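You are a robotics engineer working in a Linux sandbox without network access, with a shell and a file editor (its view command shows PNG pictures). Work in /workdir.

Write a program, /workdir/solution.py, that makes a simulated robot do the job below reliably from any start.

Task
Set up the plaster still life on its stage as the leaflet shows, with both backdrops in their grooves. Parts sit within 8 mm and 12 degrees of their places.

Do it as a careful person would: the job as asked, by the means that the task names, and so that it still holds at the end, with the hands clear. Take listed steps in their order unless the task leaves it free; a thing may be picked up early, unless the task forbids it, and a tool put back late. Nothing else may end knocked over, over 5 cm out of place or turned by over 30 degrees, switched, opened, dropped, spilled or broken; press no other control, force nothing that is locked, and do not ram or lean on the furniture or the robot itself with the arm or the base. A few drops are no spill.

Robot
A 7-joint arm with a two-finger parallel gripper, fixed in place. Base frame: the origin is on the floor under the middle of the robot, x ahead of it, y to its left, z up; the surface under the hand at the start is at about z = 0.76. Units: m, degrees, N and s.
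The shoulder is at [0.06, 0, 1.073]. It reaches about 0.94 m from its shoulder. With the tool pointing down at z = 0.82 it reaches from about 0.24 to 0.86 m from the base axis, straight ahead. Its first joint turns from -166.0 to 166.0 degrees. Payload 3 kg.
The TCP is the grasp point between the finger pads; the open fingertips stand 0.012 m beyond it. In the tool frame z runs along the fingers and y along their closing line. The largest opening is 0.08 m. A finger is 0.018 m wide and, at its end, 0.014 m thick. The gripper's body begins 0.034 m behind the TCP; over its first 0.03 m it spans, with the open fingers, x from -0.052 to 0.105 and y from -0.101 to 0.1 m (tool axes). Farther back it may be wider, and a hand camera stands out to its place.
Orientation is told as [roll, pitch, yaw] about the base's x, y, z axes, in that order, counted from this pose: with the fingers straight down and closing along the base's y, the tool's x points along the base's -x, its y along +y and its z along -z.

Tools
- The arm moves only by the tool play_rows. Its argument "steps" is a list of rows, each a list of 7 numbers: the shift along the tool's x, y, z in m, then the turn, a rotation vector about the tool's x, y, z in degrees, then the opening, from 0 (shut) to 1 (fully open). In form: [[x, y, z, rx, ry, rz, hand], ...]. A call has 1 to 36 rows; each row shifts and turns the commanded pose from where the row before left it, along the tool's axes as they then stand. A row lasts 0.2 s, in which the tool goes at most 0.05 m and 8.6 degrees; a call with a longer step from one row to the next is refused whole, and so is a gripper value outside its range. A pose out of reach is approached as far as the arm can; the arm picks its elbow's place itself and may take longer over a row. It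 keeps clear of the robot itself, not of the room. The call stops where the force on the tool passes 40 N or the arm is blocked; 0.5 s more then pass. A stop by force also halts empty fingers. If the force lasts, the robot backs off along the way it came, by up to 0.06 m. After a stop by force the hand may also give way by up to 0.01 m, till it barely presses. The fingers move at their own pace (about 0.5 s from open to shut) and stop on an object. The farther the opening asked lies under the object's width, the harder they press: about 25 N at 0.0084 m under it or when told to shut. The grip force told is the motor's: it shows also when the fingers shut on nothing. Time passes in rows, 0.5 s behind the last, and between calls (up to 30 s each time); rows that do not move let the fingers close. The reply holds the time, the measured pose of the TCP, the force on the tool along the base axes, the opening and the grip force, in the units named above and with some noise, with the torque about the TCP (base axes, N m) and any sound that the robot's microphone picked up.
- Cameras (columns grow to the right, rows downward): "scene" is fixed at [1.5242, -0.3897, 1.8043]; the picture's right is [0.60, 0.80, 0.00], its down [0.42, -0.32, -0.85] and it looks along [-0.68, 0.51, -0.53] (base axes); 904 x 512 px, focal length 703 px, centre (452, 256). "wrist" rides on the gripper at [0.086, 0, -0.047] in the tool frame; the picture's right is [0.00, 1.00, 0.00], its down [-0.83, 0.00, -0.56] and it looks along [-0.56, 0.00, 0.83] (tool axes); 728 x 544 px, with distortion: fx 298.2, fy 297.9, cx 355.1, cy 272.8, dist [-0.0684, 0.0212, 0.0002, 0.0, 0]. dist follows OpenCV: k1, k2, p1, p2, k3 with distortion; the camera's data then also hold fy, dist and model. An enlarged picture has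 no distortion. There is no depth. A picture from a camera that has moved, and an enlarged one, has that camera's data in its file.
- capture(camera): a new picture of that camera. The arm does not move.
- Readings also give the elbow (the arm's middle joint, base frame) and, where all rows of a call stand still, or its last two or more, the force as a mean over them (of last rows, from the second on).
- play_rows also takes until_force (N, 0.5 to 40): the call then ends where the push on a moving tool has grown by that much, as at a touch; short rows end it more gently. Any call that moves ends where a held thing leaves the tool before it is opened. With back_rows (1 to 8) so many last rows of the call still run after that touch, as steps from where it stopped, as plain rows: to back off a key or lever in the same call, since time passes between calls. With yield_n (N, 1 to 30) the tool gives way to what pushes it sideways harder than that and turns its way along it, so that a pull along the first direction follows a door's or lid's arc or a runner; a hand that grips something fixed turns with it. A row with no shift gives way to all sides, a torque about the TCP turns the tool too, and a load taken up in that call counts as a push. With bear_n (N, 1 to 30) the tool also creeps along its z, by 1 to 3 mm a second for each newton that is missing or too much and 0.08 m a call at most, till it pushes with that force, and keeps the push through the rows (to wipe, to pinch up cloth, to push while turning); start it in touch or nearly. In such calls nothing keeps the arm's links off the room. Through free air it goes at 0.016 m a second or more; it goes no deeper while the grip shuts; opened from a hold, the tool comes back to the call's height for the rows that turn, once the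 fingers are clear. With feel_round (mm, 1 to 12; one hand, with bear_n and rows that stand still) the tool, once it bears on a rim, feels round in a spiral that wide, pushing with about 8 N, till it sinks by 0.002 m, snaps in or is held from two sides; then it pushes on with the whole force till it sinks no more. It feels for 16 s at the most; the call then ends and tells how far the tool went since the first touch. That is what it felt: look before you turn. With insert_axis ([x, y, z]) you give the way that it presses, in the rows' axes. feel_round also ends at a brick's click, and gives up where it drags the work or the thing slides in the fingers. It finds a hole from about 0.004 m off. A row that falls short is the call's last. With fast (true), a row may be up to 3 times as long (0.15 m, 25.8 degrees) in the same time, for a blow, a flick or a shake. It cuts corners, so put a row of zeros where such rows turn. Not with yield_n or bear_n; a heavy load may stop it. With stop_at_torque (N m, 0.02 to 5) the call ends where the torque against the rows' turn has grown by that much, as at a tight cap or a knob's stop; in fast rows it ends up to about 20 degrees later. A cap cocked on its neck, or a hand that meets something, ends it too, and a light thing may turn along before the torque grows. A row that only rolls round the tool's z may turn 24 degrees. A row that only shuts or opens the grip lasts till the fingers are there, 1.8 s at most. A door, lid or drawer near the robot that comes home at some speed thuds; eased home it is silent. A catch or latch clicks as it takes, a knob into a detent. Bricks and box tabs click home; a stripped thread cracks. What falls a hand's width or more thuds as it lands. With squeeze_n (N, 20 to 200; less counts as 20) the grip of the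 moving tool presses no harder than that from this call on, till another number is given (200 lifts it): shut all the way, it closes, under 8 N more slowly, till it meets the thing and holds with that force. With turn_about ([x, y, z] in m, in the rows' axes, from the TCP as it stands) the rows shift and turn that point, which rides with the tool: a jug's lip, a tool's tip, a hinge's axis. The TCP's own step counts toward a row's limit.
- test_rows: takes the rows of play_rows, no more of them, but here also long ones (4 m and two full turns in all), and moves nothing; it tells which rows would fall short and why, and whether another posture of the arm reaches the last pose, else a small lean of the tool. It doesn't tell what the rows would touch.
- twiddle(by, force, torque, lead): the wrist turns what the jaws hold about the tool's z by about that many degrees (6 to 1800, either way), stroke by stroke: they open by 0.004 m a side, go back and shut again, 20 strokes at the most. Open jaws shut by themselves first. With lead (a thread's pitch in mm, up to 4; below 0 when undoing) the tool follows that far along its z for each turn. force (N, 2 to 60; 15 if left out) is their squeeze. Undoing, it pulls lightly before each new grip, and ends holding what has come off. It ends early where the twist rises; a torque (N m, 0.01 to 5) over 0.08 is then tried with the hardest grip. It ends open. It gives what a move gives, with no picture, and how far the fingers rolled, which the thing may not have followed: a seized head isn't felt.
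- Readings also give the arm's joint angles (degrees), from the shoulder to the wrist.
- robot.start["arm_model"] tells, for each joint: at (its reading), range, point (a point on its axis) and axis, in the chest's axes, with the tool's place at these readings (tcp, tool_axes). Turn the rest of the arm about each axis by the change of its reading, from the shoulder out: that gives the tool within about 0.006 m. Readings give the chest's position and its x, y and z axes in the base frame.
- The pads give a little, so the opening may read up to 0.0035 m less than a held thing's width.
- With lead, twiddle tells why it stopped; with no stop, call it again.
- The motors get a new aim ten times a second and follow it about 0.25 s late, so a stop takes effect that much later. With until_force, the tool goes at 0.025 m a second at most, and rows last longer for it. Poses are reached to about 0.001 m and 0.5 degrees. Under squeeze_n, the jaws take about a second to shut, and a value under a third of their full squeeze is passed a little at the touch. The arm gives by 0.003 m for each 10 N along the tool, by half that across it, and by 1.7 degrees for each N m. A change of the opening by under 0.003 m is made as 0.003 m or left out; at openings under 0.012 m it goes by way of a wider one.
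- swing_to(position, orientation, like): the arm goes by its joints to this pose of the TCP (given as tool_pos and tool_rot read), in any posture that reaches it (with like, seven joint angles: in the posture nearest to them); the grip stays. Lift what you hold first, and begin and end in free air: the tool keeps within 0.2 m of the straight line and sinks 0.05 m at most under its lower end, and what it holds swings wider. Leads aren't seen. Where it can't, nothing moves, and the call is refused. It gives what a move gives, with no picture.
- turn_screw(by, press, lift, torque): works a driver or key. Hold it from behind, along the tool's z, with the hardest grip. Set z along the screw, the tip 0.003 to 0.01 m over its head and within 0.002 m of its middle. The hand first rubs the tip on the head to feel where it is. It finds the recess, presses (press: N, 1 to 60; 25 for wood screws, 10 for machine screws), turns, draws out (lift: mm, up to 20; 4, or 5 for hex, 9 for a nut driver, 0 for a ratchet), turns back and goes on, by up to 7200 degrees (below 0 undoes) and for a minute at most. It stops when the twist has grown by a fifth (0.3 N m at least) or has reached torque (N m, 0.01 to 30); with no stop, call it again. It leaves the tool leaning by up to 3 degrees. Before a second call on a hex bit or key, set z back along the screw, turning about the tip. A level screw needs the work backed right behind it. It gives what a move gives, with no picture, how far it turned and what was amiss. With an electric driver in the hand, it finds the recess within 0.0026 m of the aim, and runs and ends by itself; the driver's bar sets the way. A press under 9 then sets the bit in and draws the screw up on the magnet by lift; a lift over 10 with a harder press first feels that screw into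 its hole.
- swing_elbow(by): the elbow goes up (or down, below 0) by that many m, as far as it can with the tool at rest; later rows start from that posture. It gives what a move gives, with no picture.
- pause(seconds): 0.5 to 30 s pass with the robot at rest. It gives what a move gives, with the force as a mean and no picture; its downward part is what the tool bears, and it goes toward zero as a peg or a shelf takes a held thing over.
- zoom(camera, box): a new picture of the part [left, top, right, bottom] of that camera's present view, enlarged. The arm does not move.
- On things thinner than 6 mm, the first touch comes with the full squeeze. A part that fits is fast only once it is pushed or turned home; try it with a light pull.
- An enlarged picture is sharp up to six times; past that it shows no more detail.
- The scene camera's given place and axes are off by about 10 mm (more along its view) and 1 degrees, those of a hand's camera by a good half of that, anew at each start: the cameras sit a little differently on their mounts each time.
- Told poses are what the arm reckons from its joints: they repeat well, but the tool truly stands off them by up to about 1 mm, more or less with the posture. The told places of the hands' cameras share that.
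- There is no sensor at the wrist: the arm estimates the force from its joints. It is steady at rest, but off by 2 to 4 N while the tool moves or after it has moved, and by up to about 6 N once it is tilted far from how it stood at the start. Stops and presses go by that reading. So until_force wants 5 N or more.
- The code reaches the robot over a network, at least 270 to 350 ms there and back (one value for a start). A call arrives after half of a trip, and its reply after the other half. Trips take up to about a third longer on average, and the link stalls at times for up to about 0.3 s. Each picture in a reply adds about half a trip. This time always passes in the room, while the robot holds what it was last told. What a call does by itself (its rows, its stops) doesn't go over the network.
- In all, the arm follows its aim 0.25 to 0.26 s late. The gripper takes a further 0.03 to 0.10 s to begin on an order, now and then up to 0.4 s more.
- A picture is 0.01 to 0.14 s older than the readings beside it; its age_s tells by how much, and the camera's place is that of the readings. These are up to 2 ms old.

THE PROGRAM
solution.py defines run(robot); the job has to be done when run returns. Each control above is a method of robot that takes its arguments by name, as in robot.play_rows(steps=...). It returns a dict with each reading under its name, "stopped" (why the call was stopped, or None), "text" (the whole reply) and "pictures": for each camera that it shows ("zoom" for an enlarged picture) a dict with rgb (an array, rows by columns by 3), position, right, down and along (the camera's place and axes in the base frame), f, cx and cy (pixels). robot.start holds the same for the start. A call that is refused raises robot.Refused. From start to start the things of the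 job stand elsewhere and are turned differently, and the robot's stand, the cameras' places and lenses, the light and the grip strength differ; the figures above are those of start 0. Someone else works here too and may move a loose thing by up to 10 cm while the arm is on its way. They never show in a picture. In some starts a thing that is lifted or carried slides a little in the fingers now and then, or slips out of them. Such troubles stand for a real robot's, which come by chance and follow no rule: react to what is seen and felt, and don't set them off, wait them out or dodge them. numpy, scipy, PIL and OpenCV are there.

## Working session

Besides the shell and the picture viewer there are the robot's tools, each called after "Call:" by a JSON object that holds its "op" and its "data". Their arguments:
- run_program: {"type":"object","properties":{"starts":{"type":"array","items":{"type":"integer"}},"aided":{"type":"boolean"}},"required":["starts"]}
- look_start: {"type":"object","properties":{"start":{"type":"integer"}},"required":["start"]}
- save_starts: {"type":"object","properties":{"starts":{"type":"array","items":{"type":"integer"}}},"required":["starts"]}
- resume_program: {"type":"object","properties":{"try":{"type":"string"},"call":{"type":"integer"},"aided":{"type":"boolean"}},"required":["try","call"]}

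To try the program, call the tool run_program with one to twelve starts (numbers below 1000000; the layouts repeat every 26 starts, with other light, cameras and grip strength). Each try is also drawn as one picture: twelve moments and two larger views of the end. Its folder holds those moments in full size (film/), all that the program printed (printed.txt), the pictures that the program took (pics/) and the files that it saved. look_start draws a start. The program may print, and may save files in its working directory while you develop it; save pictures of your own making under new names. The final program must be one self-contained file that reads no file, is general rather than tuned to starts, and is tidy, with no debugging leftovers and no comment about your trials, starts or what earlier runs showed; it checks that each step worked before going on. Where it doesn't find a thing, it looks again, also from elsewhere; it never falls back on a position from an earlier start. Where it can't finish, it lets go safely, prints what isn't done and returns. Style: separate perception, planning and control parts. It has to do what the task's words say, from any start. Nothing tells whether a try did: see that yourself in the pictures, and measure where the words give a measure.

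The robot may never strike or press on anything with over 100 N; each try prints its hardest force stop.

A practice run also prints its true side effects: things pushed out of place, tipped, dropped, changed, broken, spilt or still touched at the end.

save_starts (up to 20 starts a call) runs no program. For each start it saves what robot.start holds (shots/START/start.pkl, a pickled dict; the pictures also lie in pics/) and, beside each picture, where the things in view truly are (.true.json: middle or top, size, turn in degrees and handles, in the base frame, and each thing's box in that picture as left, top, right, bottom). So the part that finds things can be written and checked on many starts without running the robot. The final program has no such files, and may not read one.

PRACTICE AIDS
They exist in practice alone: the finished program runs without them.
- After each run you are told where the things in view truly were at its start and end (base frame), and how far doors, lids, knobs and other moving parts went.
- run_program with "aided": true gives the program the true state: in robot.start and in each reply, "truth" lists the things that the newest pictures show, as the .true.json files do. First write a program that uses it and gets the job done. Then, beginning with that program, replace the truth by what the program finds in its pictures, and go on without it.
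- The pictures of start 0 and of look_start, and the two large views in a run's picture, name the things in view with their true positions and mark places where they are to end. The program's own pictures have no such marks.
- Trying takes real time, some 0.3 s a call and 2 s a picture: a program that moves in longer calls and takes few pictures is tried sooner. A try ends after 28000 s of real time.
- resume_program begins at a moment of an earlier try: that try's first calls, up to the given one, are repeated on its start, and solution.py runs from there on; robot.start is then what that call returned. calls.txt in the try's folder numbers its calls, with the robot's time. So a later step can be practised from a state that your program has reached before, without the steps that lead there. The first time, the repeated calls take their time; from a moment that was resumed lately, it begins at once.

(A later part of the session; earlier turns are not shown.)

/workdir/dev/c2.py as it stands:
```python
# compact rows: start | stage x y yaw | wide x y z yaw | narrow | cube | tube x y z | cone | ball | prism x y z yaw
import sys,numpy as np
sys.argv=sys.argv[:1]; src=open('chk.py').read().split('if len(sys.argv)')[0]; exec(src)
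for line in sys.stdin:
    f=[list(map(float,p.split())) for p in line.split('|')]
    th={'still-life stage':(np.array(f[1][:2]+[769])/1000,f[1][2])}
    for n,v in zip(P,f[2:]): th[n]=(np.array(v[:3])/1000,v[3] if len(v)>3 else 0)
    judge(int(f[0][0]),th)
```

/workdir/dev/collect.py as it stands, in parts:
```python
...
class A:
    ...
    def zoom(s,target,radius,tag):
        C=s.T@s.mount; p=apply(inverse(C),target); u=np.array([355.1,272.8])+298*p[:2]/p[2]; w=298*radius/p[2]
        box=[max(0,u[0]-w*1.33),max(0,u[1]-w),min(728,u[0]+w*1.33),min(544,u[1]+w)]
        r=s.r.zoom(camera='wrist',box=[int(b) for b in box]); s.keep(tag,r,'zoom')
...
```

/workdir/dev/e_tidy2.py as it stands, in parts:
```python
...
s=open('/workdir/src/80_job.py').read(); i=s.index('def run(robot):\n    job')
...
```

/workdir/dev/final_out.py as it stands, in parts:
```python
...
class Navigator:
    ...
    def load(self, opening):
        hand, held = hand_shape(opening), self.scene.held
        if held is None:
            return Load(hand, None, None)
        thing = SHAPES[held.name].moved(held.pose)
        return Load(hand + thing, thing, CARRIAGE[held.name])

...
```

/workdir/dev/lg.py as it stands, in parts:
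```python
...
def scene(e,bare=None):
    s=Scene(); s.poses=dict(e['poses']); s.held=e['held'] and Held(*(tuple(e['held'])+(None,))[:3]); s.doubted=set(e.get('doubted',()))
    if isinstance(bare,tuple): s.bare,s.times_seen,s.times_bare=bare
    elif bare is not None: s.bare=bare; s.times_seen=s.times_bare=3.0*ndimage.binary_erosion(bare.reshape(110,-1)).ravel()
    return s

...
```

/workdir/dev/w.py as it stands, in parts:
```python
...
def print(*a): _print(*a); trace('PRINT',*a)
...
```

Call:
{"op": "run_program", "data": {"starts": [244,245,246,247,248,249,250,251,252,253,254,255]}}

```text
start 244: the program ran to its end; ended at 621 s after 255 calls; force stops 0; side effects: none; picture: runs/067_start244/film.png
truly, at the start (base frame, m): still-life stage middle [0.603, 0.556, 0.769], turned -5.0 degrees; wide backdrop middle [0.179, 0.606, 0.834], turned -3.0 degrees; narrow backdrop middle [0.3, 0.562, 0.834], turned -3.0 degrees; plaster cube middle [0.154, 0.444, 0.8], turned 27.0 degrees; plaster tube middle [0.066, 0.565, 0.81], turned 166.0 degrees; plaster cone middle [0.07, 0.469, 0.816], turned 73.0 degrees; plaster ball middle [0.162, 0.555, 0.798], turned 39.0 degrees; plaster prism middle [0.287, 0.502, 0.802], turned -146.0 degrees; cast board middle [0.22, 0.528, 0.768], turned -3.0 degrees
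truly, at the end (base frame, m): still-life stage middle [0.602, 0.556, 0.769], turned -5.0 degrees; wide backdrop middle [0.616, 0.629, 0.836], turned -5.0 degrees; narrow backdrop middle [0.497, 0.564, 0.836], turned 85.0 degrees; plaster cube middle [0.558, 0.581, 0.802], turned 25.0 degrees; plaster tube middle [0.667, 0.579, 0.812], turned -7.0 degrees; plaster cone middle [0.557, 0.581, 0.866], turned 22.0 degrees; plaster ball middle [0.667, 0.579, 0.864], turned 75.0 degrees; plaster prism middle [0.612, 0.509, 0.804], turned -65.0 degrees; still-life leaflet middle [0.318, 0.79, 0.893], turned 0.0 degrees; cast board middle [0.22, 0.528, 0.768], turned -3.0 degrees
truly, parts that move: sharpener crank turns from 0 (shut) to 360 (open) degrees: 0 at the start, 0 to 0 on the way, 0 at the end; eraser case lid turns from 0 (shut) to 120 (open) degrees: -0 at the start, -0 to -0 on the way, -0 at the end; plain ear cup turns from 0 (shut) to 95 (open) degrees: 0 at the start, 0 to 0 on the way, 0 at the end; keyed ear cup turns from 0 (shut) to 95 (open) degrees: 0 at the start, 0 to 0 on the way, 0 at the end; headphones power key slides from 0 (shut) to 1 (open) mm: -0 at the start, -0 to -0 on the way, -0 at the end
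The still life is set up.

start 245: the program ran to its end; ended at 608 s after 249 calls; force stops 0; side effects: none; picture: runs/067_start245/film.png
truly, at the start (base frame, m): still-life stage middle [0.655, 0.095, 0.769], turned 118.0 degrees; wide backdrop middle [0.429, 0.464, 0.834], turned -45.0 degrees; narrow backdrop middle [0.489, 0.35, 0.834], turned -45.0 degrees; plaster cube middle [0.269, 0.547, 0.784], turned -33.0 degrees; plaster tube middle [0.561, 0.341, 0.81], turned 120.0 degrees; plaster cone middle [0.315, 0.398, 0.816], turned 133.0 degrees; plaster ball middle [0.533, 0.191, 0.782], turned -100.0 degrees; plaster prism middle [0.378, 0.28, 0.802], turned 37.0 degrees; cast board middle [0.407, 0.378, 0.768], turned -45.0 degrees
truly, at the end (base frame, m): still-life stage middle [0.653, 0.096, 0.769], turned 117.0 degrees; wide backdrop middle [0.587, 0.071, 0.836], turned -63.0 degrees; narrow backdrop middle [0.703, -0.003, 0.836], turned -153.0 degrees; plaster cube middle [0.656, 0.043, 0.802], turned 11.0 degrees; plaster tube middle [0.6, 0.139, 0.812], turned 69.0 degrees; plaster cone middle [0.654, 0.043, 0.866], turned 78.0 degrees; plaster ball middle [0.6, 0.139, 0.864], turned 171.0 degrees; plaster prism middle [0.687, 0.126, 0.804], turned 57.0 degrees; still-life leaflet middle [0.642, 0.475, 0.893], turned -45.0 degrees; folding headphones middle [1.029, 0.128, 0.784], turned -45.0 degrees; plain ear cup middle [1.012, 0.091, 0.801], turned to 0.0 degrees (shut 0.0, open 95.0)
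truly, parts that move: sharpener crank turns from 0 (shut) to 360 (open) degrees: 0 at the start, 0 to 0 on the way, 0 at the end; eraser case lid turns from 0 (shut) to 120 (open) degrees: -0 at the start, -0 to -0 on the way, -0 at the end; plain ear cup turns from 0 (shut) to 95 (open) degrees: 0 at the start, 0 to 0 on the way, 0 at the end; keyed ear cup turns from 0 (shut) to 95 (open) degrees: 0 at the start, 0 to 0 on the way, 0 at the end
The still life is set up.

start 246: the program ran to its end; ended at 630 s after 256 calls; force stops 0; side effects: none; picture: runs/067_start246/film.png
truly, at the start (base frame, m): still-life stage middle [0.767, 0.114, 0.769], turned -43.0 degrees; wide backdrop middle [0.471, 0.503, 0.834], turned -46.0 degrees; narrow backdrop middle [0.529, 0.388, 0.834], turned -46.0 degrees; plaster cube middle [0.397, 0.416, 0.8], turned 79.0 degrees; plaster tube middle [0.348, 0.53, 0.81], turned -11.0 degrees; plaster cone middle [0.289, 0.4, 0.805], turned -40.0 degrees; plaster ball middle [0.476, 0.283, 0.798], turned 8.0 degrees; plaster prism middle [0.447, 0.36, 0.802], turned -46.0 degrees; cast board middle [0.447, 0.418, 0.768], turned -46.0 degrees; sharpener crank middle [0.433, 0.769, 0.811], turned to 0.0 degrees (shut 0.0, open 360.0); shavings tray middle [0.495, 0.706, 0.783], turned -45.0 degrees
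truly, at the end (base frame, m): still-life stage middle [0.767, 0.115, 0.769], turned -43.0 degrees; wide backdrop middle [0.823, 0.164, 0.836], turned -43.0 degrees; narrow backdrop middle [0.691, 0.187, 0.836], turned 47.0 degrees; plaster cube middle [0.747, 0.164, 0.802], turned 77.0 degrees; plaster tube middle [0.831, 0.092, 0.812], turned -103.0 degrees; plaster cone middle [0.749, 0.163, 0.866], turned 43.0 degrees; plaster ball middle [0.831, 0.092, 0.864], turned 86.0 degrees; plaster prism middle [0.745, 0.074, 0.804], turned 77.0 degrees; still-life leaflet middle [0.677, 0.511, 0.893], turned -45.0 degrees; eraser case lid middle [0.931, 0.409, 0.787], turned to -0.0 degrees (shut 0.0, open 120.0); eraser case middle [0.933, 0.41, 0.773], turned -45.0 degrees; folding headphones middle [1.065, 0.164, 0.784], turned -45.0 degrees; plain ear cup middle [1.047, 0.127, 0.801], turned to 0.0 degrees (shut 0.0, open 95.0); headphones power key middle [1.09, 0.186, 0.831], slid to -0.0 (shut 0.0, open 0.001); keyed ear cup middle [1.097, 0.207, 0.8], turned to 0.0 degrees (shut 0.0, open 95.0); cast board middle [0.447, 0.418, 0.768], turned -46.0 degrees
truly, parts that move: sharpener crank turns from 0 (shut) to 360 (open) degrees: 0 at the start, 0 to 0 on the way, 0 at the end; plain ear cup turns from 0 (shut) to 95 (open) degrees: 0 at the start, 0 to 0 on the way, 0 at the end; eraser case lid turns from 0 (shut) to 120 (open) degrees: -0 at the start, -0 to -0 on the way, -0 at the end; keyed ear cup turns from 0 (shut) to 95 (open) degrees: 0 at the start, 0 to 0 on the way, 0 at the end; headphones power key slides from 0 (shut) to 1 (open) mm: -0 at the start, -0 to -0 on the way, -0 at the end
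The still life is set up.

start 247: the program ran to its end; ended at 667 s after 282 calls; force stops 0; side effects: none; picture: runs/067_start247/film.png
truly, at the start (base frame, m): still-life stage middle [0.554, 0.593, 0.769], turned -7.0 degrees; wide backdrop middle [0.175, 0.677, 0.834], turned 1.0 degrees; narrow backdrop middle [0.299, 0.64, 0.834], turned 1.0 degrees; plaster cube middle [0.307, 0.57, 0.8], turned 169.0 degrees; plaster tube middle [0.117, 0.635, 0.81], turned -169.0 degrees; plaster cone middle [0.099, 0.568, 0.816], turned -30.0 degrees; plaster ball middle [0.378, 0.538, 0.798], turned -176.0 degrees; plaster prism middle [0.338, 0.693, 0.802], turned 148.0 degrees
truly, at the end (base frame, m): still-life stage middle [0.552, 0.591, 0.769], turned -6.0 degrees; wide backdrop middle [0.567, 0.66, 0.836], turned -6.0 degrees; narrow backdrop middle [0.448, 0.601, 0.836], turned -96.0 degrees; plaster cube middle [0.506, 0.618, 0.802], turned -156.0 degrees; plaster tube middle [0.617, 0.613, 0.812], turned -159.0 degrees; plaster cone middle [0.507, 0.619, 0.866], turned -59.0 degrees; plaster ball middle [0.617, 0.613, 0.864], turned -122.0 degrees; plaster prism middle [0.56, 0.546, 0.804], turned 114.0 degrees; cast board middle [0.221, 0.601, 0.768], turned 1.0 degrees
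truly, parts that move: sharpener crank turns from 0 (shut) to 360 (open) degrees: 0 at the start, 0 to 0 on the way, 0 at the end; plain ear cup turns from 0 (shut) to 95 (open) degrees: 0 at the start, 0 to 0 on the way, 0 at the end; keyed ear cup turns from 0 (shut) to 95 (open) degrees: 0 at the start, 0 to 0 on the way, 0 at the end; eraser case lid turns from 0 (shut) to 120 (open) degrees: -0 at the start, -0 to -0 on the way, -0 at the end
Setback: the arm was stopped: stopped in row 12: the held thing left the tool; the commanded pose is now the measured one.
The still life is set up.

start 248: the program ran to its end; ended at 583 s after 249 calls; force stops 0; side effects: none; picture: runs/067_start248/film.png
truly, at the start (base frame, m): still-life stage middle [0.511, 0.542, 0.769], turned -177.0 degrees; wide backdrop middle [0.098, 0.606, 0.834], turned 2.0 degrees; narrow backdrop middle [0.222, 0.572, 0.834], turned 2.0 degrees; plaster cube middle [0.215, 0.444, 0.8], turned -94.0 degrees; plaster tube middle [0.123, 0.452, 0.81], turned 109.0 degrees; plaster cone middle [0.19, 0.514, 0.816], turned -168.0 degrees; plaster ball middle [0.259, 0.521, 0.798], turned 27.0 degrees; plaster prism middle [0.281, 0.624, 0.802], turned -120.0 degrees; cast board middle [0.145, 0.531, 0.768], turned 2.0 degrees; sharpener crank middle [-0.087, 0.8, 0.811], turned to 0.0 degrees (shut 0.0, open 360.0); shavings tray middle [0.001, 0.8, 0.783], turned 0.0 degrees
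truly, at the end (base frame, m): still-life stage middle [0.511, 0.542, 0.769], turned -177.0 degrees; wide backdrop middle [0.506, 0.468, 0.836], turned 3.0 degrees; narrow backdrop middle [0.617, 0.548, 0.836], turned -87.0 degrees; plaster cube middle [0.56, 0.523, 0.802], turned 33.0 degrees; plaster tube middle [0.45, 0.51, 0.812], turned 156.0 degrees; plaster cone middle [0.56, 0.524, 0.866], turned 155.0 degrees; plaster ball middle [0.45, 0.51, 0.864], turned 100.0 degrees; plaster prism middle [0.496, 0.586, 0.804], turned 123.0 degrees; still-life leaflet middle [0.268, 0.79, 0.893], turned 0.0 degrees; eraser case lid middle [0.52, 0.897, 0.787], turned to -0.0 degrees (shut 0.0, open 120.0); eraser case middle [0.52, 0.9, 0.773], turned 0.0 degrees; folding headphones middle [0.788, 0.818, 0.784], turned 0.0 degrees; plain ear cup middle [0.801, 0.78, 0.801], turned to 0.0 degrees (shut 0.0, open 95.0)
truly, parts that move: sharpener crank turns from 0 (shut) to 360 (open) degrees: 0 at the start, 0 to 0 on the way, 0 at the end; eraser case lid turns from 0 (shut) to 120 (open) degrees: -0 at the start, -0 to -0 on the way, -0 at the end; plain ear cup turns from 0 (shut) to 95 (open) degrees: 0 at the start, 0 to 0 on the way, 0 at the end; keyed ear cup turns from 0 (shut) to 95 (open) degrees: 0 at the start, 0 to 0 on the way, 0 at the end
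The still life is set up.

start 249: the program ran to its end; ended at 605 s after 245 calls; force stops 0; side effects: none; picture: runs/067_start249/film.png
truly, at the start (base frame, m): still-life stage middle [0.644, 0.083, 0.769], turned 149.0 degrees; wide backdrop middle [0.393, 0.452, 0.834], turned -42.0 degrees; narrow backdrop middle [0.459, 0.342, 0.834], turned -42.0 degrees; plaster cube middle [0.332, 0.248, 0.794], turned -180.0 degrees; plaster tube middle [0.509, 0.204, 0.781], turned 48.0 degrees; plaster cone middle [0.345, 0.412, 0.816], turned 60.0 degrees; plaster ball middle [0.3, 0.343, 0.798], turned 117.0 degrees; plaster prism middle [0.205, 0.406, 0.802], turned -59.0 degrees; sharpener crank middle [0.363, 0.698, 0.811], turned to 0.0 degrees (shut 0.0, open 360.0); cast board middle [0.376, 0.365, 0.768], turned -42.0 degrees; shavings tray middle [0.425, 0.635, 0.783], turned -45.0 degrees; still-life leaflet middle [0.606, 0.44, 0.893], turned -45.0 degrees
truly, at the end (base frame, m): still-life stage middle [0.642, 0.082, 0.769], turned 148.0 degrees; wide backdrop middle [0.595, 0.021, 0.836], turned -32.0 degrees; narrow backdrop middle [0.734, 0.026, 0.836], turned -121.0 degrees; plaster cube middle [0.672, 0.038, 0.802], turned -92.0 degrees; plaster tube middle [0.575, 0.091, 0.812], turned 43.0 degrees; plaster cone middle [0.672, 0.038, 0.866], turned 13.0 degrees; plaster ball middle [0.575, 0.091, 0.864], turned 135.0 degrees; plaster prism middle [0.656, 0.125, 0.804], turned 28.0 degrees; eraser case lid middle [0.861, 0.338, 0.787], turned to -0.0 degrees (shut 0.0, open 120.0); folding headphones middle [0.994, 0.092, 0.784], turned -45.0 degrees; eraser case middle [0.863, 0.339, 0.773], turned -45.0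 degrees; plain ear cup middle [0.977, 0.056, 0.801], turned to 0.0 degrees (shut 0.0, open 95.0); still-life leaflet middle [0.606, 0.44, 0.893], turned -45.0 degrees; keyed ear cup middle [1.026, 0.136, 0.8], turned to 0.0 degrees (shut 0.0, open 95.0)
truly, parts that move: sharpener crank turns from 0 (shut) to 360 (open) degrees: 0 at the start, 0 to 0 on the way, 0 at the end; eraser case lid turns from 0 (shut) to 120 (open) degrees: -0 at the start, -0 to -0 on the way, -0 at the end; plain ear cup turns from 0 (shut) to 95 (open) degrees: 0 at the start, 0 to 0 on the way, 0 at the end; keyed ear cup turns from 0 (shut) to 95 (open) degrees: 0 at the start, 0 to 0 on the way, 0 at the end
The still life is set up.

start 250: the program ran to its end; ended at 665 s after 273 calls; force stops 0; side effects: none; picture: runs/067_start250/film.png
truly, at the start (base frame, m): still-life stage middle [0.478, 0.54, 0.769], turned -177.0 degrees; wide backdrop middle [0.03, 0.642, 0.834], turned 0.0 degrees; narrow backdrop middle [0.153, 0.605, 0.834], turned 0.0 degrees; plaster cube middle [0.205, 0.557, 0.8], turned -172.0 degrees; plaster tube middle [0.068, 0.517, 0.81], turned 5.0 degrees; plaster cone middle [-0.047, 0.475, 0.816], turned 56.0 degrees; plaster ball middle [0.227, 0.476, 0.798], turned -14.0 degrees; plaster prism middle [0.135, 0.417, 0.781], turned -12.0 degrees; cast board middle [0.075, 0.567, 0.768], turned 0.0 degrees; sharpener crank middle [-0.187, 0.8, 0.811], turned to 0.0 degrees (shut 0.0, open 360.0)
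truly, at the end (base frame, m): still-life stage middle [0.479, 0.54, 0.769], turned -177.0 degrees; wide backdrop middle [0.475, 0.462, 0.836], turned -177.0 degrees; narrow backdrop middle [0.586, 0.545, 0.836], turned -87.0 degrees; plaster cube middle [0.529, 0.521, 0.802], turned -147.0 degrees; plaster tube middle [0.418, 0.508, 0.812], turned 52.0 degrees; plaster cone middle [0.528, 0.521, 0.866], turned -25.0 degrees; plaster ball middle [0.418, 0.508, 0.864], turned 49.0 degrees; plaster prism middle [0.464, 0.583, 0.804], turned -117.0 degrees; plain ear cup middle [0.701, 0.78, 0.801], turned to 0.0 degrees (shut 0.0, open 95.0); folding headphones middle [0.688, 0.818, 0.784], turned 0.0 degrees; keyed ear cup middle [0.679, 0.872, 0.8], turned to 0.0 degrees (shut 0.0, open 95.0); eraser case lid middle [0.42, 0.897, 0.787], turned to -0.0 degrees (shut 0.0, open 120.0); white eraser chip middle [0.748, 0.816, 0.762], turned 0.0 degrees
truly, parts that move: sharpener crank turns from 0 (shut) to 360 (open) degrees: 0 at the start, 0 to 0 on the way, 0 at the end; eraser case lid turns from 0 (shut) to 120 (open) degrees: -0 at the start, -0 to -0 on the way, -0 at the end; plain ear cup turns from 0 (shut) to 95 (open) degrees: 0 at the start, 0 to 0 on the way, 0 at the end; keyed ear cup turns from 0 (shut) to 95 (open) degrees: 0 at the start, 0 to 0 on the way, 0 at the end
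The still life is set up.

start 251: the program ran to its end; ended at 510 s after 189 calls; force stops 0; side effects: none; picture: runs/067_start251/film.png
truly, at the start (base frame, m): still-life stage middle [0.481, 0.588, 0.769], turned 31.0 degrees; wide backdrop middle [0.086, 0.664, 0.834], turned -3.0 degrees; narrow backdrop middle [0.207, 0.62, 0.834], turned -3.0 degrees; plaster cube middle [0.085, 0.535, 0.8], turned -3.0 degrees; plaster tube middle [-0.012, 0.536, 0.81], turned -116.0 degrees; plaster cone middle [0.077, 0.623, 0.816], turned -172.0 degrees; plaster ball middle [0.245, 0.532, 0.795], turned -3.0 degrees; plaster prism middle [0.171, 0.513, 0.802], turned 171.0 degrees; cast board middle [0.128, 0.585, 0.768], turned -3.0 degrees; still-life leaflet middle [0.218, 0.84, 0.893], turned 0.0 degrees
truly, at the end (base frame, m): still-life stage middle [0.481, 0.588, 0.769], turned 31.0 degrees; wide backdrop middle [0.112, 0.745, 0.81], turned 0.0 degrees; narrow backdrop middle [0.207, 0.62, 0.834], turned -3.0 degrees; plaster cube middle [0.085, 0.535, 0.8], turned -3.0 degrees; plaster tube middle [-0.012, 0.536, 0.81], turned -116.0 degrees; plaster cone middle [0.077, 0.623, 0.816], turned -172.0 degrees; plaster ball middle [0.245, 0.532, 0.795], turned -3.0 degrees; plaster prism middle [0.171, 0.513, 0.802], turned 171.0 degrees; shavings tray middle [-0.049, 0.85, 0.783], turned 0.0 degrees; sharpener crank middle [-0.137, 0.85, 0.811], turned to 0.0 degrees (shut 0.0, open 360.0); still-life leaflet middle [0.218, 0.84, 0.893], turned 0.0 degrees; sponge middle [0.0, 1.01, 0.776]; cast board middle [0.128, 0.585, 0.768], turned -3.0 degrees
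truly, parts that move: sharpener crank turns from 0 (shut) to 360 (open) degrees: 0 at the start, 0 to 0 on the way, 0 at the end; eraser case lid turns from 0 (shut) to 120 (open) degrees: -0 at the start, -0 to -0 on the way, -0 at the end
Setback: the arm was stopped: stopped in row 10: the held thing left the tool; the commanded pose is now the measured one.
Setback: the arm was stopped: stopped in row 5: the force on the tool changed by as much as was asked; the commanded pose now lies on the row's line, as far along as the tool got.
Setback: the arm was stopped: stopped in row 5: the force on the tool changed by as much as was asked; the commanded pose now lies on the row's line, as far along as the tool got.
Setback: the arm was stopped: stopped in row 4: the force on the tool changed by as much as was asked; the commanded pose now lies on the row's line, as far along as the tool got.
Setback: the arm was stopped: stopped in row 5: the force on the tool changed by as much as was asked; the commanded pose now lies on the row's line, as far along as the tool got.
Setback: the arm was stopped: stopped in row 4: the force on the tool changed by as much as was asked; the commanded pose now lies on the row's line, as far along as the tool got.
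Setback: the arm was stopped: stopped in row 5: the force on the tool changed by as much as was asked; the commanded pose now lies on the row's line, as far along as the tool got.
Setback: the arm was stopped: stopped in row 4: the force on the tool changed by as much as was asked; the commanded pose now lies on the row's line, as far along as the tool got.
Setback: the arm was stopped: stopped in row 4: the force on the tool changed by as much as was asked; the commanded pose now lies on the row's line, as far along as the tool got.
Setback: the arm was stopped: stopped in row 3: the force on the tool changed by as much as was asked; the commanded pose now lies on the row's line, as far along as the tool got.
Setback: the arm was stopped: stopped in row 4: the force on the tool changed by as much as was asked; the commanded pose now lies on the row's line, as far along as the tool got.
Not done: wide backdrop, narrow backdrop, cube, tube, cone, ball, prism.

start 252: the program ran to its end; ended at 633 s after 258 calls; force stops 0; side effects: none; picture: runs/067_start252/film.png
truly, at the start (base frame, m): still-life stage middle [0.48, 0.685, 0.769], turned -167.0 degrees; wide backdrop middle [0.082, 0.764, 0.834], turned 6.0 degrees; narrow backdrop middle [0.208, 0.739, 0.834], turned 6.0 degrees; plaster cube middle [0.141, 0.638, 0.8], turned 105.0 degrees; plaster tube middle [0.035, 0.687, 0.81], turned -1.0 degrees; plaster cone middle [0.021, 0.597, 0.816], turned -84.0 degrees; plaster ball middle [0.29, 0.681, 0.798], turned -173.0 degrees; plaster prism middle [0.101, 0.707, 0.802], turned 24.0 degrees; cast board middle [0.134, 0.693, 0.768], turned 6.0 degrees
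truly, at the end (base frame, m): still-life stage middle [0.459, 0.649, 0.769], turned -169.0 degrees; wide backdrop middle [0.466, 0.575, 0.836], turned 11.0 degrees; narrow backdrop middle [0.568, 0.67, 0.836], turned 101.0 degrees; plaster cube middle [0.512, 0.638, 0.802], turned 41.0 degrees; plaster tube middle [0.403, 0.609, 0.812], turned 53.0 degrees; plaster cone middle [0.511, 0.637, 0.866], turned -145.0 degrees; plaster ball middle [0.403, 0.609, 0.864], turned 149.0 degrees; plaster prism middle [0.438, 0.69, 0.804], turned -109.0 degrees; cast board middle [0.134, 0.693, 0.768], turned 6.0 degrees; still-life leaflet middle [0.218, 0.94, 0.893], turned 0.0 degrees; shavings tray middle [-0.049, 0.95, 0.783], turned 0.0 degrees
truly, parts that move: sharpener crank turns from 0 (shut) to 360 (open) degrees: 0 at the start, 0 to 0 on the way, 0 at the end; eraser case lid turns from 0 (shut) to 120 (open) degrees: -0 at the start, -0 to -0 on the way, -0 at the end; plain ear cup turns from 0 (shut) to 95 (open) degrees: 0 at the start, 0 to 0 on the way, 0 at the end; keyed ear cup turns from 0 (shut) to 95 (open) degrees: 0 at the start, 0 to 0 on the way, 0 at the end
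The still life is set up.

start 253: the program ran to its end; ended at 801 s after 309 calls; force stops 0; side effects: none; picture: runs/067_start253/film.png
truly, at the start (base frame, m): still-life stage middle [0.653, 0.541, 0.769], turned 14.0 degrees; wide backdrop middle [0.219, 0.644, 0.834], turned 2.0 degrees; narrow backdrop middle [0.343, 0.609, 0.834], turned 2.0 degrees; plaster cube middle [0.227, 0.579, 0.8], turned -102.0 degrees; plaster tube middle [0.148, 0.578, 0.81], turned 2.0 degrees; plaster cone middle [0.207, 0.4, 0.771], turned 12.0 degrees; plaster ball middle [0.134, 0.402, 0.782], turned 8.0 degrees; plaster prism middle [0.302, 0.487, 0.802], turned 20.0 degrees; cast board middle [0.266, 0.569, 0.768], turned 2.0 degrees; still-life leaflet middle [0.318, 0.79, 0.893], turned 0.0 degrees; shavings tray middle [0.051, 0.8, 0.783], turned 0.0 degrees; sharpener crank middle [-0.037, 0.8, 0.811], turned to 0.0 degrees (shut 0.0, open 360.0)
truly, at the end (base frame, m): still-life stage middle [0.625, 0.516, 0.769], turned 15.0 degrees; wide backdrop middle [0.614, 0.59, 0.836], turned 15.0 degrees; narrow backdrop middle [0.52, 0.488, 0.836], turned -75.0 degrees; plaster cube middle [0.574, 0.525, 0.802], turned -135.0 degrees; plaster tube middle [0.678, 0.561, 0.812], turned -153.0 degrees; plaster cone middle [0.574, 0.524, 0.866], turned 135.0 degrees; plaster ball middle [0.678, 0.561, 0.864], turned 16.0 degrees; plaster prism middle [0.65, 0.477, 0.804], turned -166.0 degrees; plain ear cup middle [0.851, 0.78, 0.801], turned to 0.0 degrees (shut 0.0, open 95.0); folding headphones middle [0.838, 0.818, 0.784], turned 0.0 degrees
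truly, parts that move: sharpener crank turns from 0 (shut) to 360 (open) degrees: 0 at the start, 0 to 0 on the way, 0 at the end; plain ear cup turns from 0 (shut) to 95 (open) degrees: 0 at the start, 0 to 0 on the way, 0 at the end; eraser case lid turns from 0 (shut) to 120 (open) degrees: -0 at the start, -0 to -0 on the way, -0 at the end; keyed ear cup turns from 0 (shut) to 95 (open) degrees: 0 at the start, 0 to 0 on the way, 0 at the end; headphones power key slides from 0 (shut) to 1 (open) mm: -0 at the start, -0 to -0 on the way, -0 at the end
The still life is set up.

start 254: the program ran to its end; ended at 653 s after 275 calls; force stops 0; side effects: none; picture: runs/067_start254/film.png
truly, at the start (base frame, m): still-life stage middle [0.504, 0.545, 0.769], turned -16.0 degrees; wide backdrop middle [0.082, 0.64, 0.834], turned -8.0 degrees; narrow backdrop middle [0.199, 0.586, 0.834], turned -8.0 degrees; plaster cube middle [0.138, 0.436, 0.794], turned -57.0 degrees; plaster tube middle [0.056, 0.49, 0.81], turned 17.0 degrees; plaster cone middle [0.031, 0.598, 0.816], turned -13.0 degrees; plaster ball middle [0.243, 0.462, 0.798], turned 46.0 degrees; plaster prism middle [0.14, 0.547, 0.802], turned -10.0 degrees
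truly, at the end (base frame, m): still-life stage middle [0.503, 0.546, 0.769], turned -15.0 degrees; wide backdrop middle [0.53, 0.616, 0.836], turned -15.0 degrees; narrow backdrop middle [0.395, 0.575, 0.836], turned -105.0 degrees; plaster cube middle [0.464, 0.58, 0.802], turned -165.0 degrees; plaster tube middle [0.572, 0.559, 0.812], turned -61.0 degrees; plaster cone middle [0.464, 0.58, 0.866], turned -34.0 degrees; plaster ball middle [0.572, 0.559, 0.864], turned 11.0 degrees; plaster prism middle [0.505, 0.499, 0.804], turned -135.0 degrees
truly, parts that move: sharpener crank turns from 0 (shut) to 360 (open) degrees: 0 at the start, 0 to 0 on the way, 0 at the end; eraser case lid turns from 0 (shut) to 120 (open) degrees: -0 at the start, -0 to -0 on the way, -0 at the end; plain ear cup turns from 0 (shut) to 95 (open) degrees: 0 at the start, 0 to 0 on the way, 0 at the end; keyed ear cup turns from 0 (shut) to 95 (open) degrees: 0 at the start, 0 to 0 on the way, 0 at the end
Setback: the prism is not where it was.
The still life is set up.

start 255: the program ran to its end; ended at 627 s after 253 calls; force stops 0; side effects: none; picture: runs/067_start255/film.png
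truly, at the start (base frame, m): still-life stage middle [0.556, 0.54, 0.769], turned -92.0 degrees; wide backdrop middle [0.144, 0.639, 0.834], turned -2.0 degrees; narrow backdrop middle [0.266, 0.597, 0.834], turned -2.0 degrees; plaster cube middle [-0.006, 0.479, 0.791], turned 104.0 degrees; plaster tube middle [0.213, 0.481, 0.81], turned -128.0 degrees; plaster cone middle [0.135, 0.583, 0.816], turned -107.0 degrees; plaster ball middle [0.304, 0.644, 0.798], turned -55.0 degrees; plaster prism middle [0.335, 0.435, 0.793], turned -90.0 degrees
truly, at the end (base frame, m): still-life stage middle [0.556, 0.538, 0.769], turned -93.0 degrees; wide backdrop middle [0.626, 0.526, 0.836], turned 87.0 degrees; narrow backdrop middle [0.562, 0.649, 0.836], turned 177.0 degrees; plaster cube middle [0.58, 0.584, 0.802], turned -63.0 degrees; plaster tube middle [0.581, 0.474, 0.812], turned 23.0 degrees; plaster cone middle [0.58, 0.584, 0.866], turned -152.0 degrees; plaster ball middle [0.581, 0.474, 0.864], turned -107.0 degrees; plaster prism middle [0.51, 0.528, 0.804], turned 27.0 degrees; still-life leaflet middle [0.268, 0.79, 0.893], turned 0.0 degrees; cast board middle [0.187, 0.561, 0.768], turned -2.0 degrees; eraser case lid middle [0.52, 0.897, 0.787], turned to -0.0 degrees (shut 0.0, open 120.0); eraser case middle [0.52, 0.9, 0.773], turned 0.0 degrees
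truly, parts that move: sharpener crank turns from 0 (shut) to 360 (open) degrees: 0 at the start, 0 to 0 on the way, 0 at the end; plain ear cup turns from 0 (shut) to 95 (open) degrees: 0 at the start, 0 to 0 on the way, 0 at the end; eraser case lid turns from 0 (shut) to 120 (open) degrees: -0 at the start, -0 to -0 on the way, -0 at the end; keyed ear cup turns from 0 (shut) to 95 (open) degrees: 0 at the start, 0 to 0 on the way, 0 at the end; headphones power key slides from 0 (shut) to 1 (open) mm: -0 at the start, -0 to -0 on the way, -0 at the end
The still life is set up.
```

```bash
cd /workdir/dev; python c2.py <<'E'
160|402 601 -175|401 527 836 5|513 612 836 -85|452 585 802 35|341 566 812|452 585 866|341 566 864|385 646 804 65
256|402 540 -158|423 465 836 22|505 581 836 112|454 538 802 52|355 492 812|454 539 866|355 492 864|375 577 804 -98
257|624 86 135|569 42 836 -45|700 11 836 -134|645 37 802 165|561 109 812|645 37 866|561 109 864|647 126 804 16
244|602 556 -5|616 629 836 -5|497 564 836 85|558 581 802 25|667 579 812|557 581 866|667 579 864|612 509 804 -65
245|653 96 117|587 71 836 -63|703 -3 836 -153|656 43 802 11|600 139 812|654 43 866|600 139 864|687 126 804 57
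246|767 115 -43|823 164 836 -43|691 187 836 47|747 164 802 77|831 92 812|749 163 866|831 92 864|745 74 804 77
247|552 591 -6|567 660 836 -6|448 601 836 -96|506 618 802 -156|617 613 812|507 619 866|617 613 864|560 546 804 114
248|511 542 -177|506 468 836 3|617 548 836 -87|560 523 802 33|450 510 812|560 524 866|450 510 864|496 586 804 123
249|642 82 148|595 21 836 -32|734 26 836 -121|672 38 802 -92|575 91 812|672 38 866|575 91 864|656 125 804 28
250|479 540 -177|475 462 836 -177|586 545 836 -87|529 521 802 -147|418 508 812|528 521 866|418 508 864|464 583 804 -117
252|459 649 -169|466 575 836 11|568 670 836 101|512 638 802 41|403 609 812|511 637 866|403 609 864|438 690 804 -109
253|625 516 15|614 590 836 15|520 488 836 -75|574 525 802 -135|678 561 812|574 524 866|678 561 864|650 477 804 -166
254|503 546 -15|530 616 836 -15|395 575 836 -105|464 580 802 -165|572 559 812|464 580 866|572 559 864|505 499 804 -135
255|556 538 -93|626 526 836 87|562 649 836 177|580 584 802 -63|581 474 812|580 584 866|581 474 864|510 528 804 27
E
sed -n 24,75p ../runs/067_start251/calls.txt | tr '\n' ';'; ls ../runs/067_start251/pics | head -70 | tr '\n' ' '
```

```text
160 OK  wide  1.4/0 | narro 4.2/0 | cube 2.6/0 | tube 1.8 | cone 2.6 | ball 1.8 | prism 2.3/0
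256 OK  wide  2.6/0 | narro 2.9/0 | cube 1.7/0 | tube 2.1 | cone 2.5 | ball 2.1 | prism 0.9/0
257 OK  wide  4.9/0 | narro 2.0/1 | cube 3.4/0 | tube 1.4 | cone 3.4 | ball 1.4 | prism 0.3/1
244 OK  wide  1.1/0 | narro 3.4/0 | cube 2.8/0 | tube 0.7 | cone 2.2 | ball 0.7 | prism 2.7/0
245 FAIL wide  4.8/0 | narro 3.0/0 | cube 1.6/44 BAD | tube 1.2 | cone 0.5 | ball 1.2 | prism 0.8/0
246 OK  wide  1.0/0 | narro 3.3/0 | cube 0.7/0 | tube 2.1 | cone 2.2 | ball 2.1 | prism 0.8/0
247 OK  wide  4.7/0 | narro 4.0/0 | cube 1.0/0 | tube 0.3 | cone 0.5 | ball 0.3 | prism 0.7/0
248 OK  wide  1.5/0 | narro 2.3/0 | cube 1.4/0 | tube 0.5 | cone 2.4 | ball 0.5 | prism 0.9/0
249 OK  wide  1.8/0 | narro 2.2/1 | cube 1.6/0 | tube 1.1 | cone 1.6 | ball 1.1 | prism 1.1/0
250 OK  wide  2.8/0 | narro 0.9/0 | cube 1.6/0 | tube 0.5 | cone 1.4 | ball 0.5 | prism 0.9/0
252 OK  wide  1.3/0 | narro 3.1/0 | cube 2.7/0 | tube 0.6 | cone 1.4 | ball 0.6 | prism 0.8/0
253 OK  wide  0.7/0 | narro 1.0/0 | cube 1.5/0 | tube 1.1 | cone 2.2 | ball 1.1 | prism 2.1/1
254 OK  wide  0.3/0 | narro 3.9/0 | cube 1.6/0 | tube 1.9 | cone 1.6 | ball 1.9 | prism 2.2/0
255 OK  wide  4.4/0 | narro 3.2/0 | cube 1.6/0 | tube 0.8 | cone 1.6 | ball 0.8 | prism 1.3/0
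24 85.5 s play_rows;25 85.9 s zoom;26 93.0 s play_rows;27 93.3 s zoom;28 96.0 s play_rows;29 100.4 s play_rows;30 100.8 s zoom;31 102.7 s play_rows;32 105.5 s play_rows;33 107.0 s play_rows;34 108.5 s play_rows;35 110.2 s play_rows;36 113.6 s play_rows;37 116.7 s play_rows;38 118.3 s play_rows;39 121.2 s play_rows;40 123.0 s play_rows;41 126.2 s play_rows;42 126.5 s zoom;43 130.3 s play_rows;44 130.6 s zoom;45 135.8 s play_rows;46 136.3 s zoom;47 142.5 s play_rows;48 142.9 s zoom;49 148.3 s play_rows;50 148.7 s zoom;51 154.4 s play_rows;52 158.7 s play_rows;53 160.7 s play_rows;54 163.6 s play_rows;55 165.4 s play_rows;56 168.5 s play_rows;57 168.9 s zoom;58 172.7 s play_rows;59 173.1 s zoom;60 176.8 s play_rows;61 177.1 s zoom;62 181.9 s play_rows;63 182.3 s zoom;64 187.0 s play_rows;65 187.4 s zoom;66 193.3 s play_rows;67 197.6 s play_rows;68 199.7 s play_rows;69 202.6 s play_rows;70 204.8 s play_rows;71 208.0 s play_rows;72 208.4 s zoom;73 212.3 s play_rows;74 212.6 s zoom;75 216.3 s play_rows;000_scene.json 000_scene.png 000_wrist.json 000_wrist.png 002_wrist.json 002_wrist.png 005_wrist.json 005_wrist.png 008_zoom.json 008_zoom.png 011_zoom.json 011_zoom.png 015_zoom.json 015_zoom.png 018_zoom.json 018_zoom.png 020_zoom.json 020_zoom.png 023_zoom.json 023_zoom.png 025_zoom.json 025_zoom.png 029_zoom.json 029_zoom.png 031_zoom.json 031_zoom.png 035_zoom.json 035_zoom.png 038_zoom.json 038_zoom.png 042_zoom.json 042_zoom.png 057_zoom.json 057_zoom.png 060_zoom.json 060_zoom.png 062_zoom.json 062_zoom.png 065_zoom.json 065_zoom.png 067_zoom.json 067_zoom.png 076_zoom.json 076_zoom.png 079_zoom.json 079_zoom.png 081_zoom.json 081_zoom.png 084_zoom.json 084_zoom.png 086_zoom.json 086_zoom.png 095_zoom.json 095_zoom.png 097_zoom.json 097_zoom.png 100_zoom.json 100_zoom.png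 102_zoom.json 102_zoom.png 104_zoom.json 104_zoom.png 113_zoom.json 113_zoom.png 115_zoom.json 115_zoom.png 117_zoom.json 117_zoom.png 120_zoom.json 120_zoom.png 
```

View /workdir/runs/067_start251/film.png

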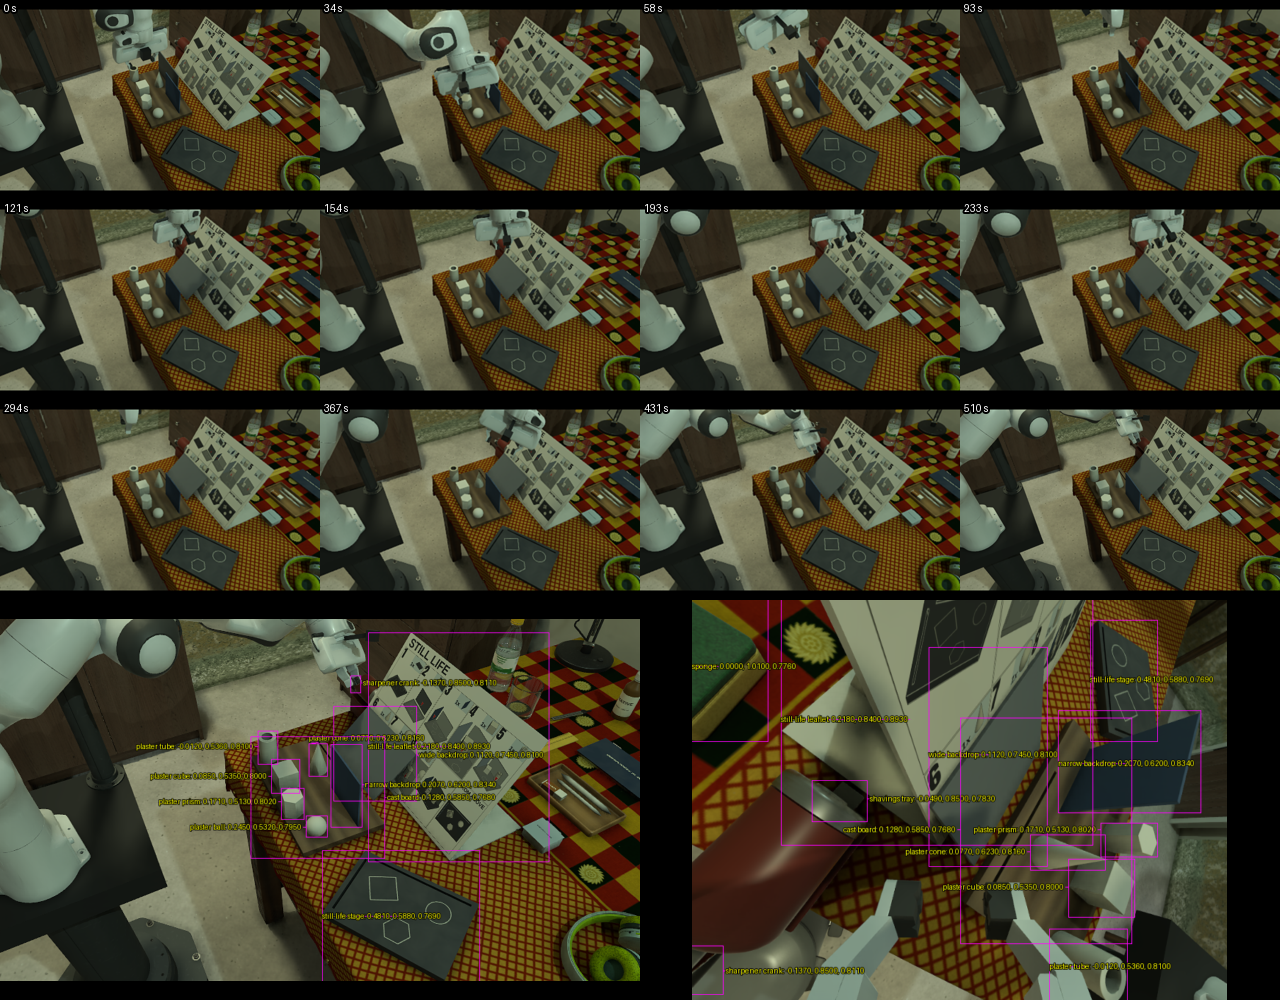

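```bash
cd /workdir/src; grep -n "def \|^class " 55_planner.py; sed -n '/def way_to_stage/,/def hindrance/p' 55_planner.py; sed -n '/def pry/,/^    def [a-oq-z]/p' 55_planner.py | head -70
```

```text
28:def only(T):
32:def way_out(T):
38:def tilt_of(T):
42:def travel(q, q_now):
47:def misplacement(name, T, goal):
56:def fingertip_points(rotations, opening):
60:def fingertips_at(rotations, point, inward, floor):
69:def fingertip_corner_at(point, direction):
78:def dragged(T, point, ways):
85:class Planner:
88:    def __init__(self, kinematics, scene):
91:    def supposing(self, without=()):
97:    def surroundings(self, *without):
102:    def rate(self, T, opening, surroundings, name, at):
124:    def stance(self, name, places, grasp, room, surroundings, bound=ANY_COST, q_now=None):
143:    def can_hold(self, name, places, room, bound):
150:    def room_at(self, name, T):
155:    def targets(self, name):
169:    def free_spots(self, name):
188:    def laid_out(self, name, attitudes, attitude_costs):
195:    def rests(self, name):
213:    def lying_rests(self, name):
221:    def transfer(self, name, targets, q_now=None):
236:    def pry(self, name, targets, q_now=None):
260:    def raising(self, name, T, hook, q, pull):
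285:    def is_lying(self, name):
289:    def way_aside(self, name, q_now=None):
296:    def way_to_stage(self, name, q_now=None):
309:    def hindrance(self, name, way):
322:    def stranded_by(self, name, names):
335:    def lead_in(self, slot, tool, q, run_up):
353:    def push(self, name, T, touches, way, opening, standoff, q_now=None):
362:    def cube_push(self, T, goal, q_now=None):
371:    def can_set(self, names, bound):
380:    def stage_wish(self, names, allowance):
394:    def stage_pull(self, aim):
    def way_to_stage(self, name, q_now=None):
        """The best transfer of a thing to the stage, or to a rest where it can be gripped anew for that; or None."""
        targets = self.targets(name)
        direct = self.transfer(name, targets, q_now)
        if name in BACKDROPS:
            fallen = self.scene.slot_of(name) is None
            return direct or (self.pry(name, targets, q_now) or self.way_aside(name, q_now) if fallen else None)
        if direct and (direct.cost < FAIR_COST or not self.is_lying(name)):
            return direct
        if not direct and not self.can_hold(name, targets, RELEASE_ROOM, ANY_COST):
            return None
        return (self.transfer(name, self.rests(name), q_now) or direct) if direct else self.way_aside(name, q_now)

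    def hindrance(self, name, way):
    def pry(self, name, targets, q_now=None):
        """The best way to get a finger under a fallen backdrop, raise it and take it to one of the targets; or None."""
        around, hooked = self.surroundings(name), []
        for T, opening in product(self.scene.poses[name] @ SYMMETRIES[name], {hook.opening for hook in HOOKS[name]}):
            hooks = [hook for hook in HOOKS[name] if hook.opening == opening and hook.side * T[2, 1] > 0]
            if hooks:
                costs, q = self.rate(T @ [hook.start for hook in hooks], opening, around, name, T)
                costs += np.array([hook.cost for hook in hooks]) + travel(q, q_now)
                hooked += [(cost, T, hook, joints) for cost, hook, joints in zip(costs, hooks, q) if cost < ANY_COST]
        best, bound = None, ANY_COST
        for cost, T, hook, q in sorted(hooked, key=lambda each: each[0])[:150]:
            if cost > bound:
                break
            end = T @ hook.tool
            if hand_shape(hook.opening).clearance(between(T @ hook.start, end, 0.005, 5), around[0]).min() < 0.001:
                continue
            ways = [self.raising(name, T, hook, q, pull) for pull in (0.0, 0.04, 0.08)]
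            lift_cost, scoop, hoist = min(ways, key=lambda way: way[0])
            place = self.stance(name, targets, hook.grasp, RELEASE_ROOM, around, bound - cost - lift_cost)
            if place:
                bound = cost + lift_cost + place.cost
                best = Pry(bound, T @ hook.start, q, hook.opening, scoop, hoist, hook.grasp, place.place)
        return best

    def raising(self, name, T, hook, q, pull):
```

```bash
cd /workdir/runs/067_start245; ls pics/*.png | tail -8; python - <<'E'
from PIL import Image
import glob
f=sorted(glob.glob('pics/*zoom.png'),key=lambda s:int(s.split('/')[1].split('_')[0]))[-6:]
sh=Image.new('RGB',(728*3,544*2))
for i,p in enumerate(f): sh.paste(Image.open(p).convert('RGB').resize((728,544)),((i%3)*728,(i//3)*544))
sh.save('/workdir/dev/e245.png')
E
python - <<'E'
import json,glob
for n in (11,):
    for t in json.load(open(glob.glob(f'/workdir/shots/{n}/pics/*scene.true.json')[0]))['things']:
        if 'cube' in t['name']: print(t)
E
```

```text
pics/263_zoom.png
pics/266_zoom.png
pics/274_zoom.png
pics/283_zoom.png
pics/285_zoom.png
pics/287_zoom.png
pics/290_zoom.png
pics/292_zoom.png
{'name': 'plaster cube', 'centre': [0.269, 0.547, 0.784], 'size': [0.048, 0.048, 0.048], 'yaw': -33.0, 'tilt': 90, 'foot_top_z': [0.76, 0.808], 'box': [242, 339, 278, 376]}
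```

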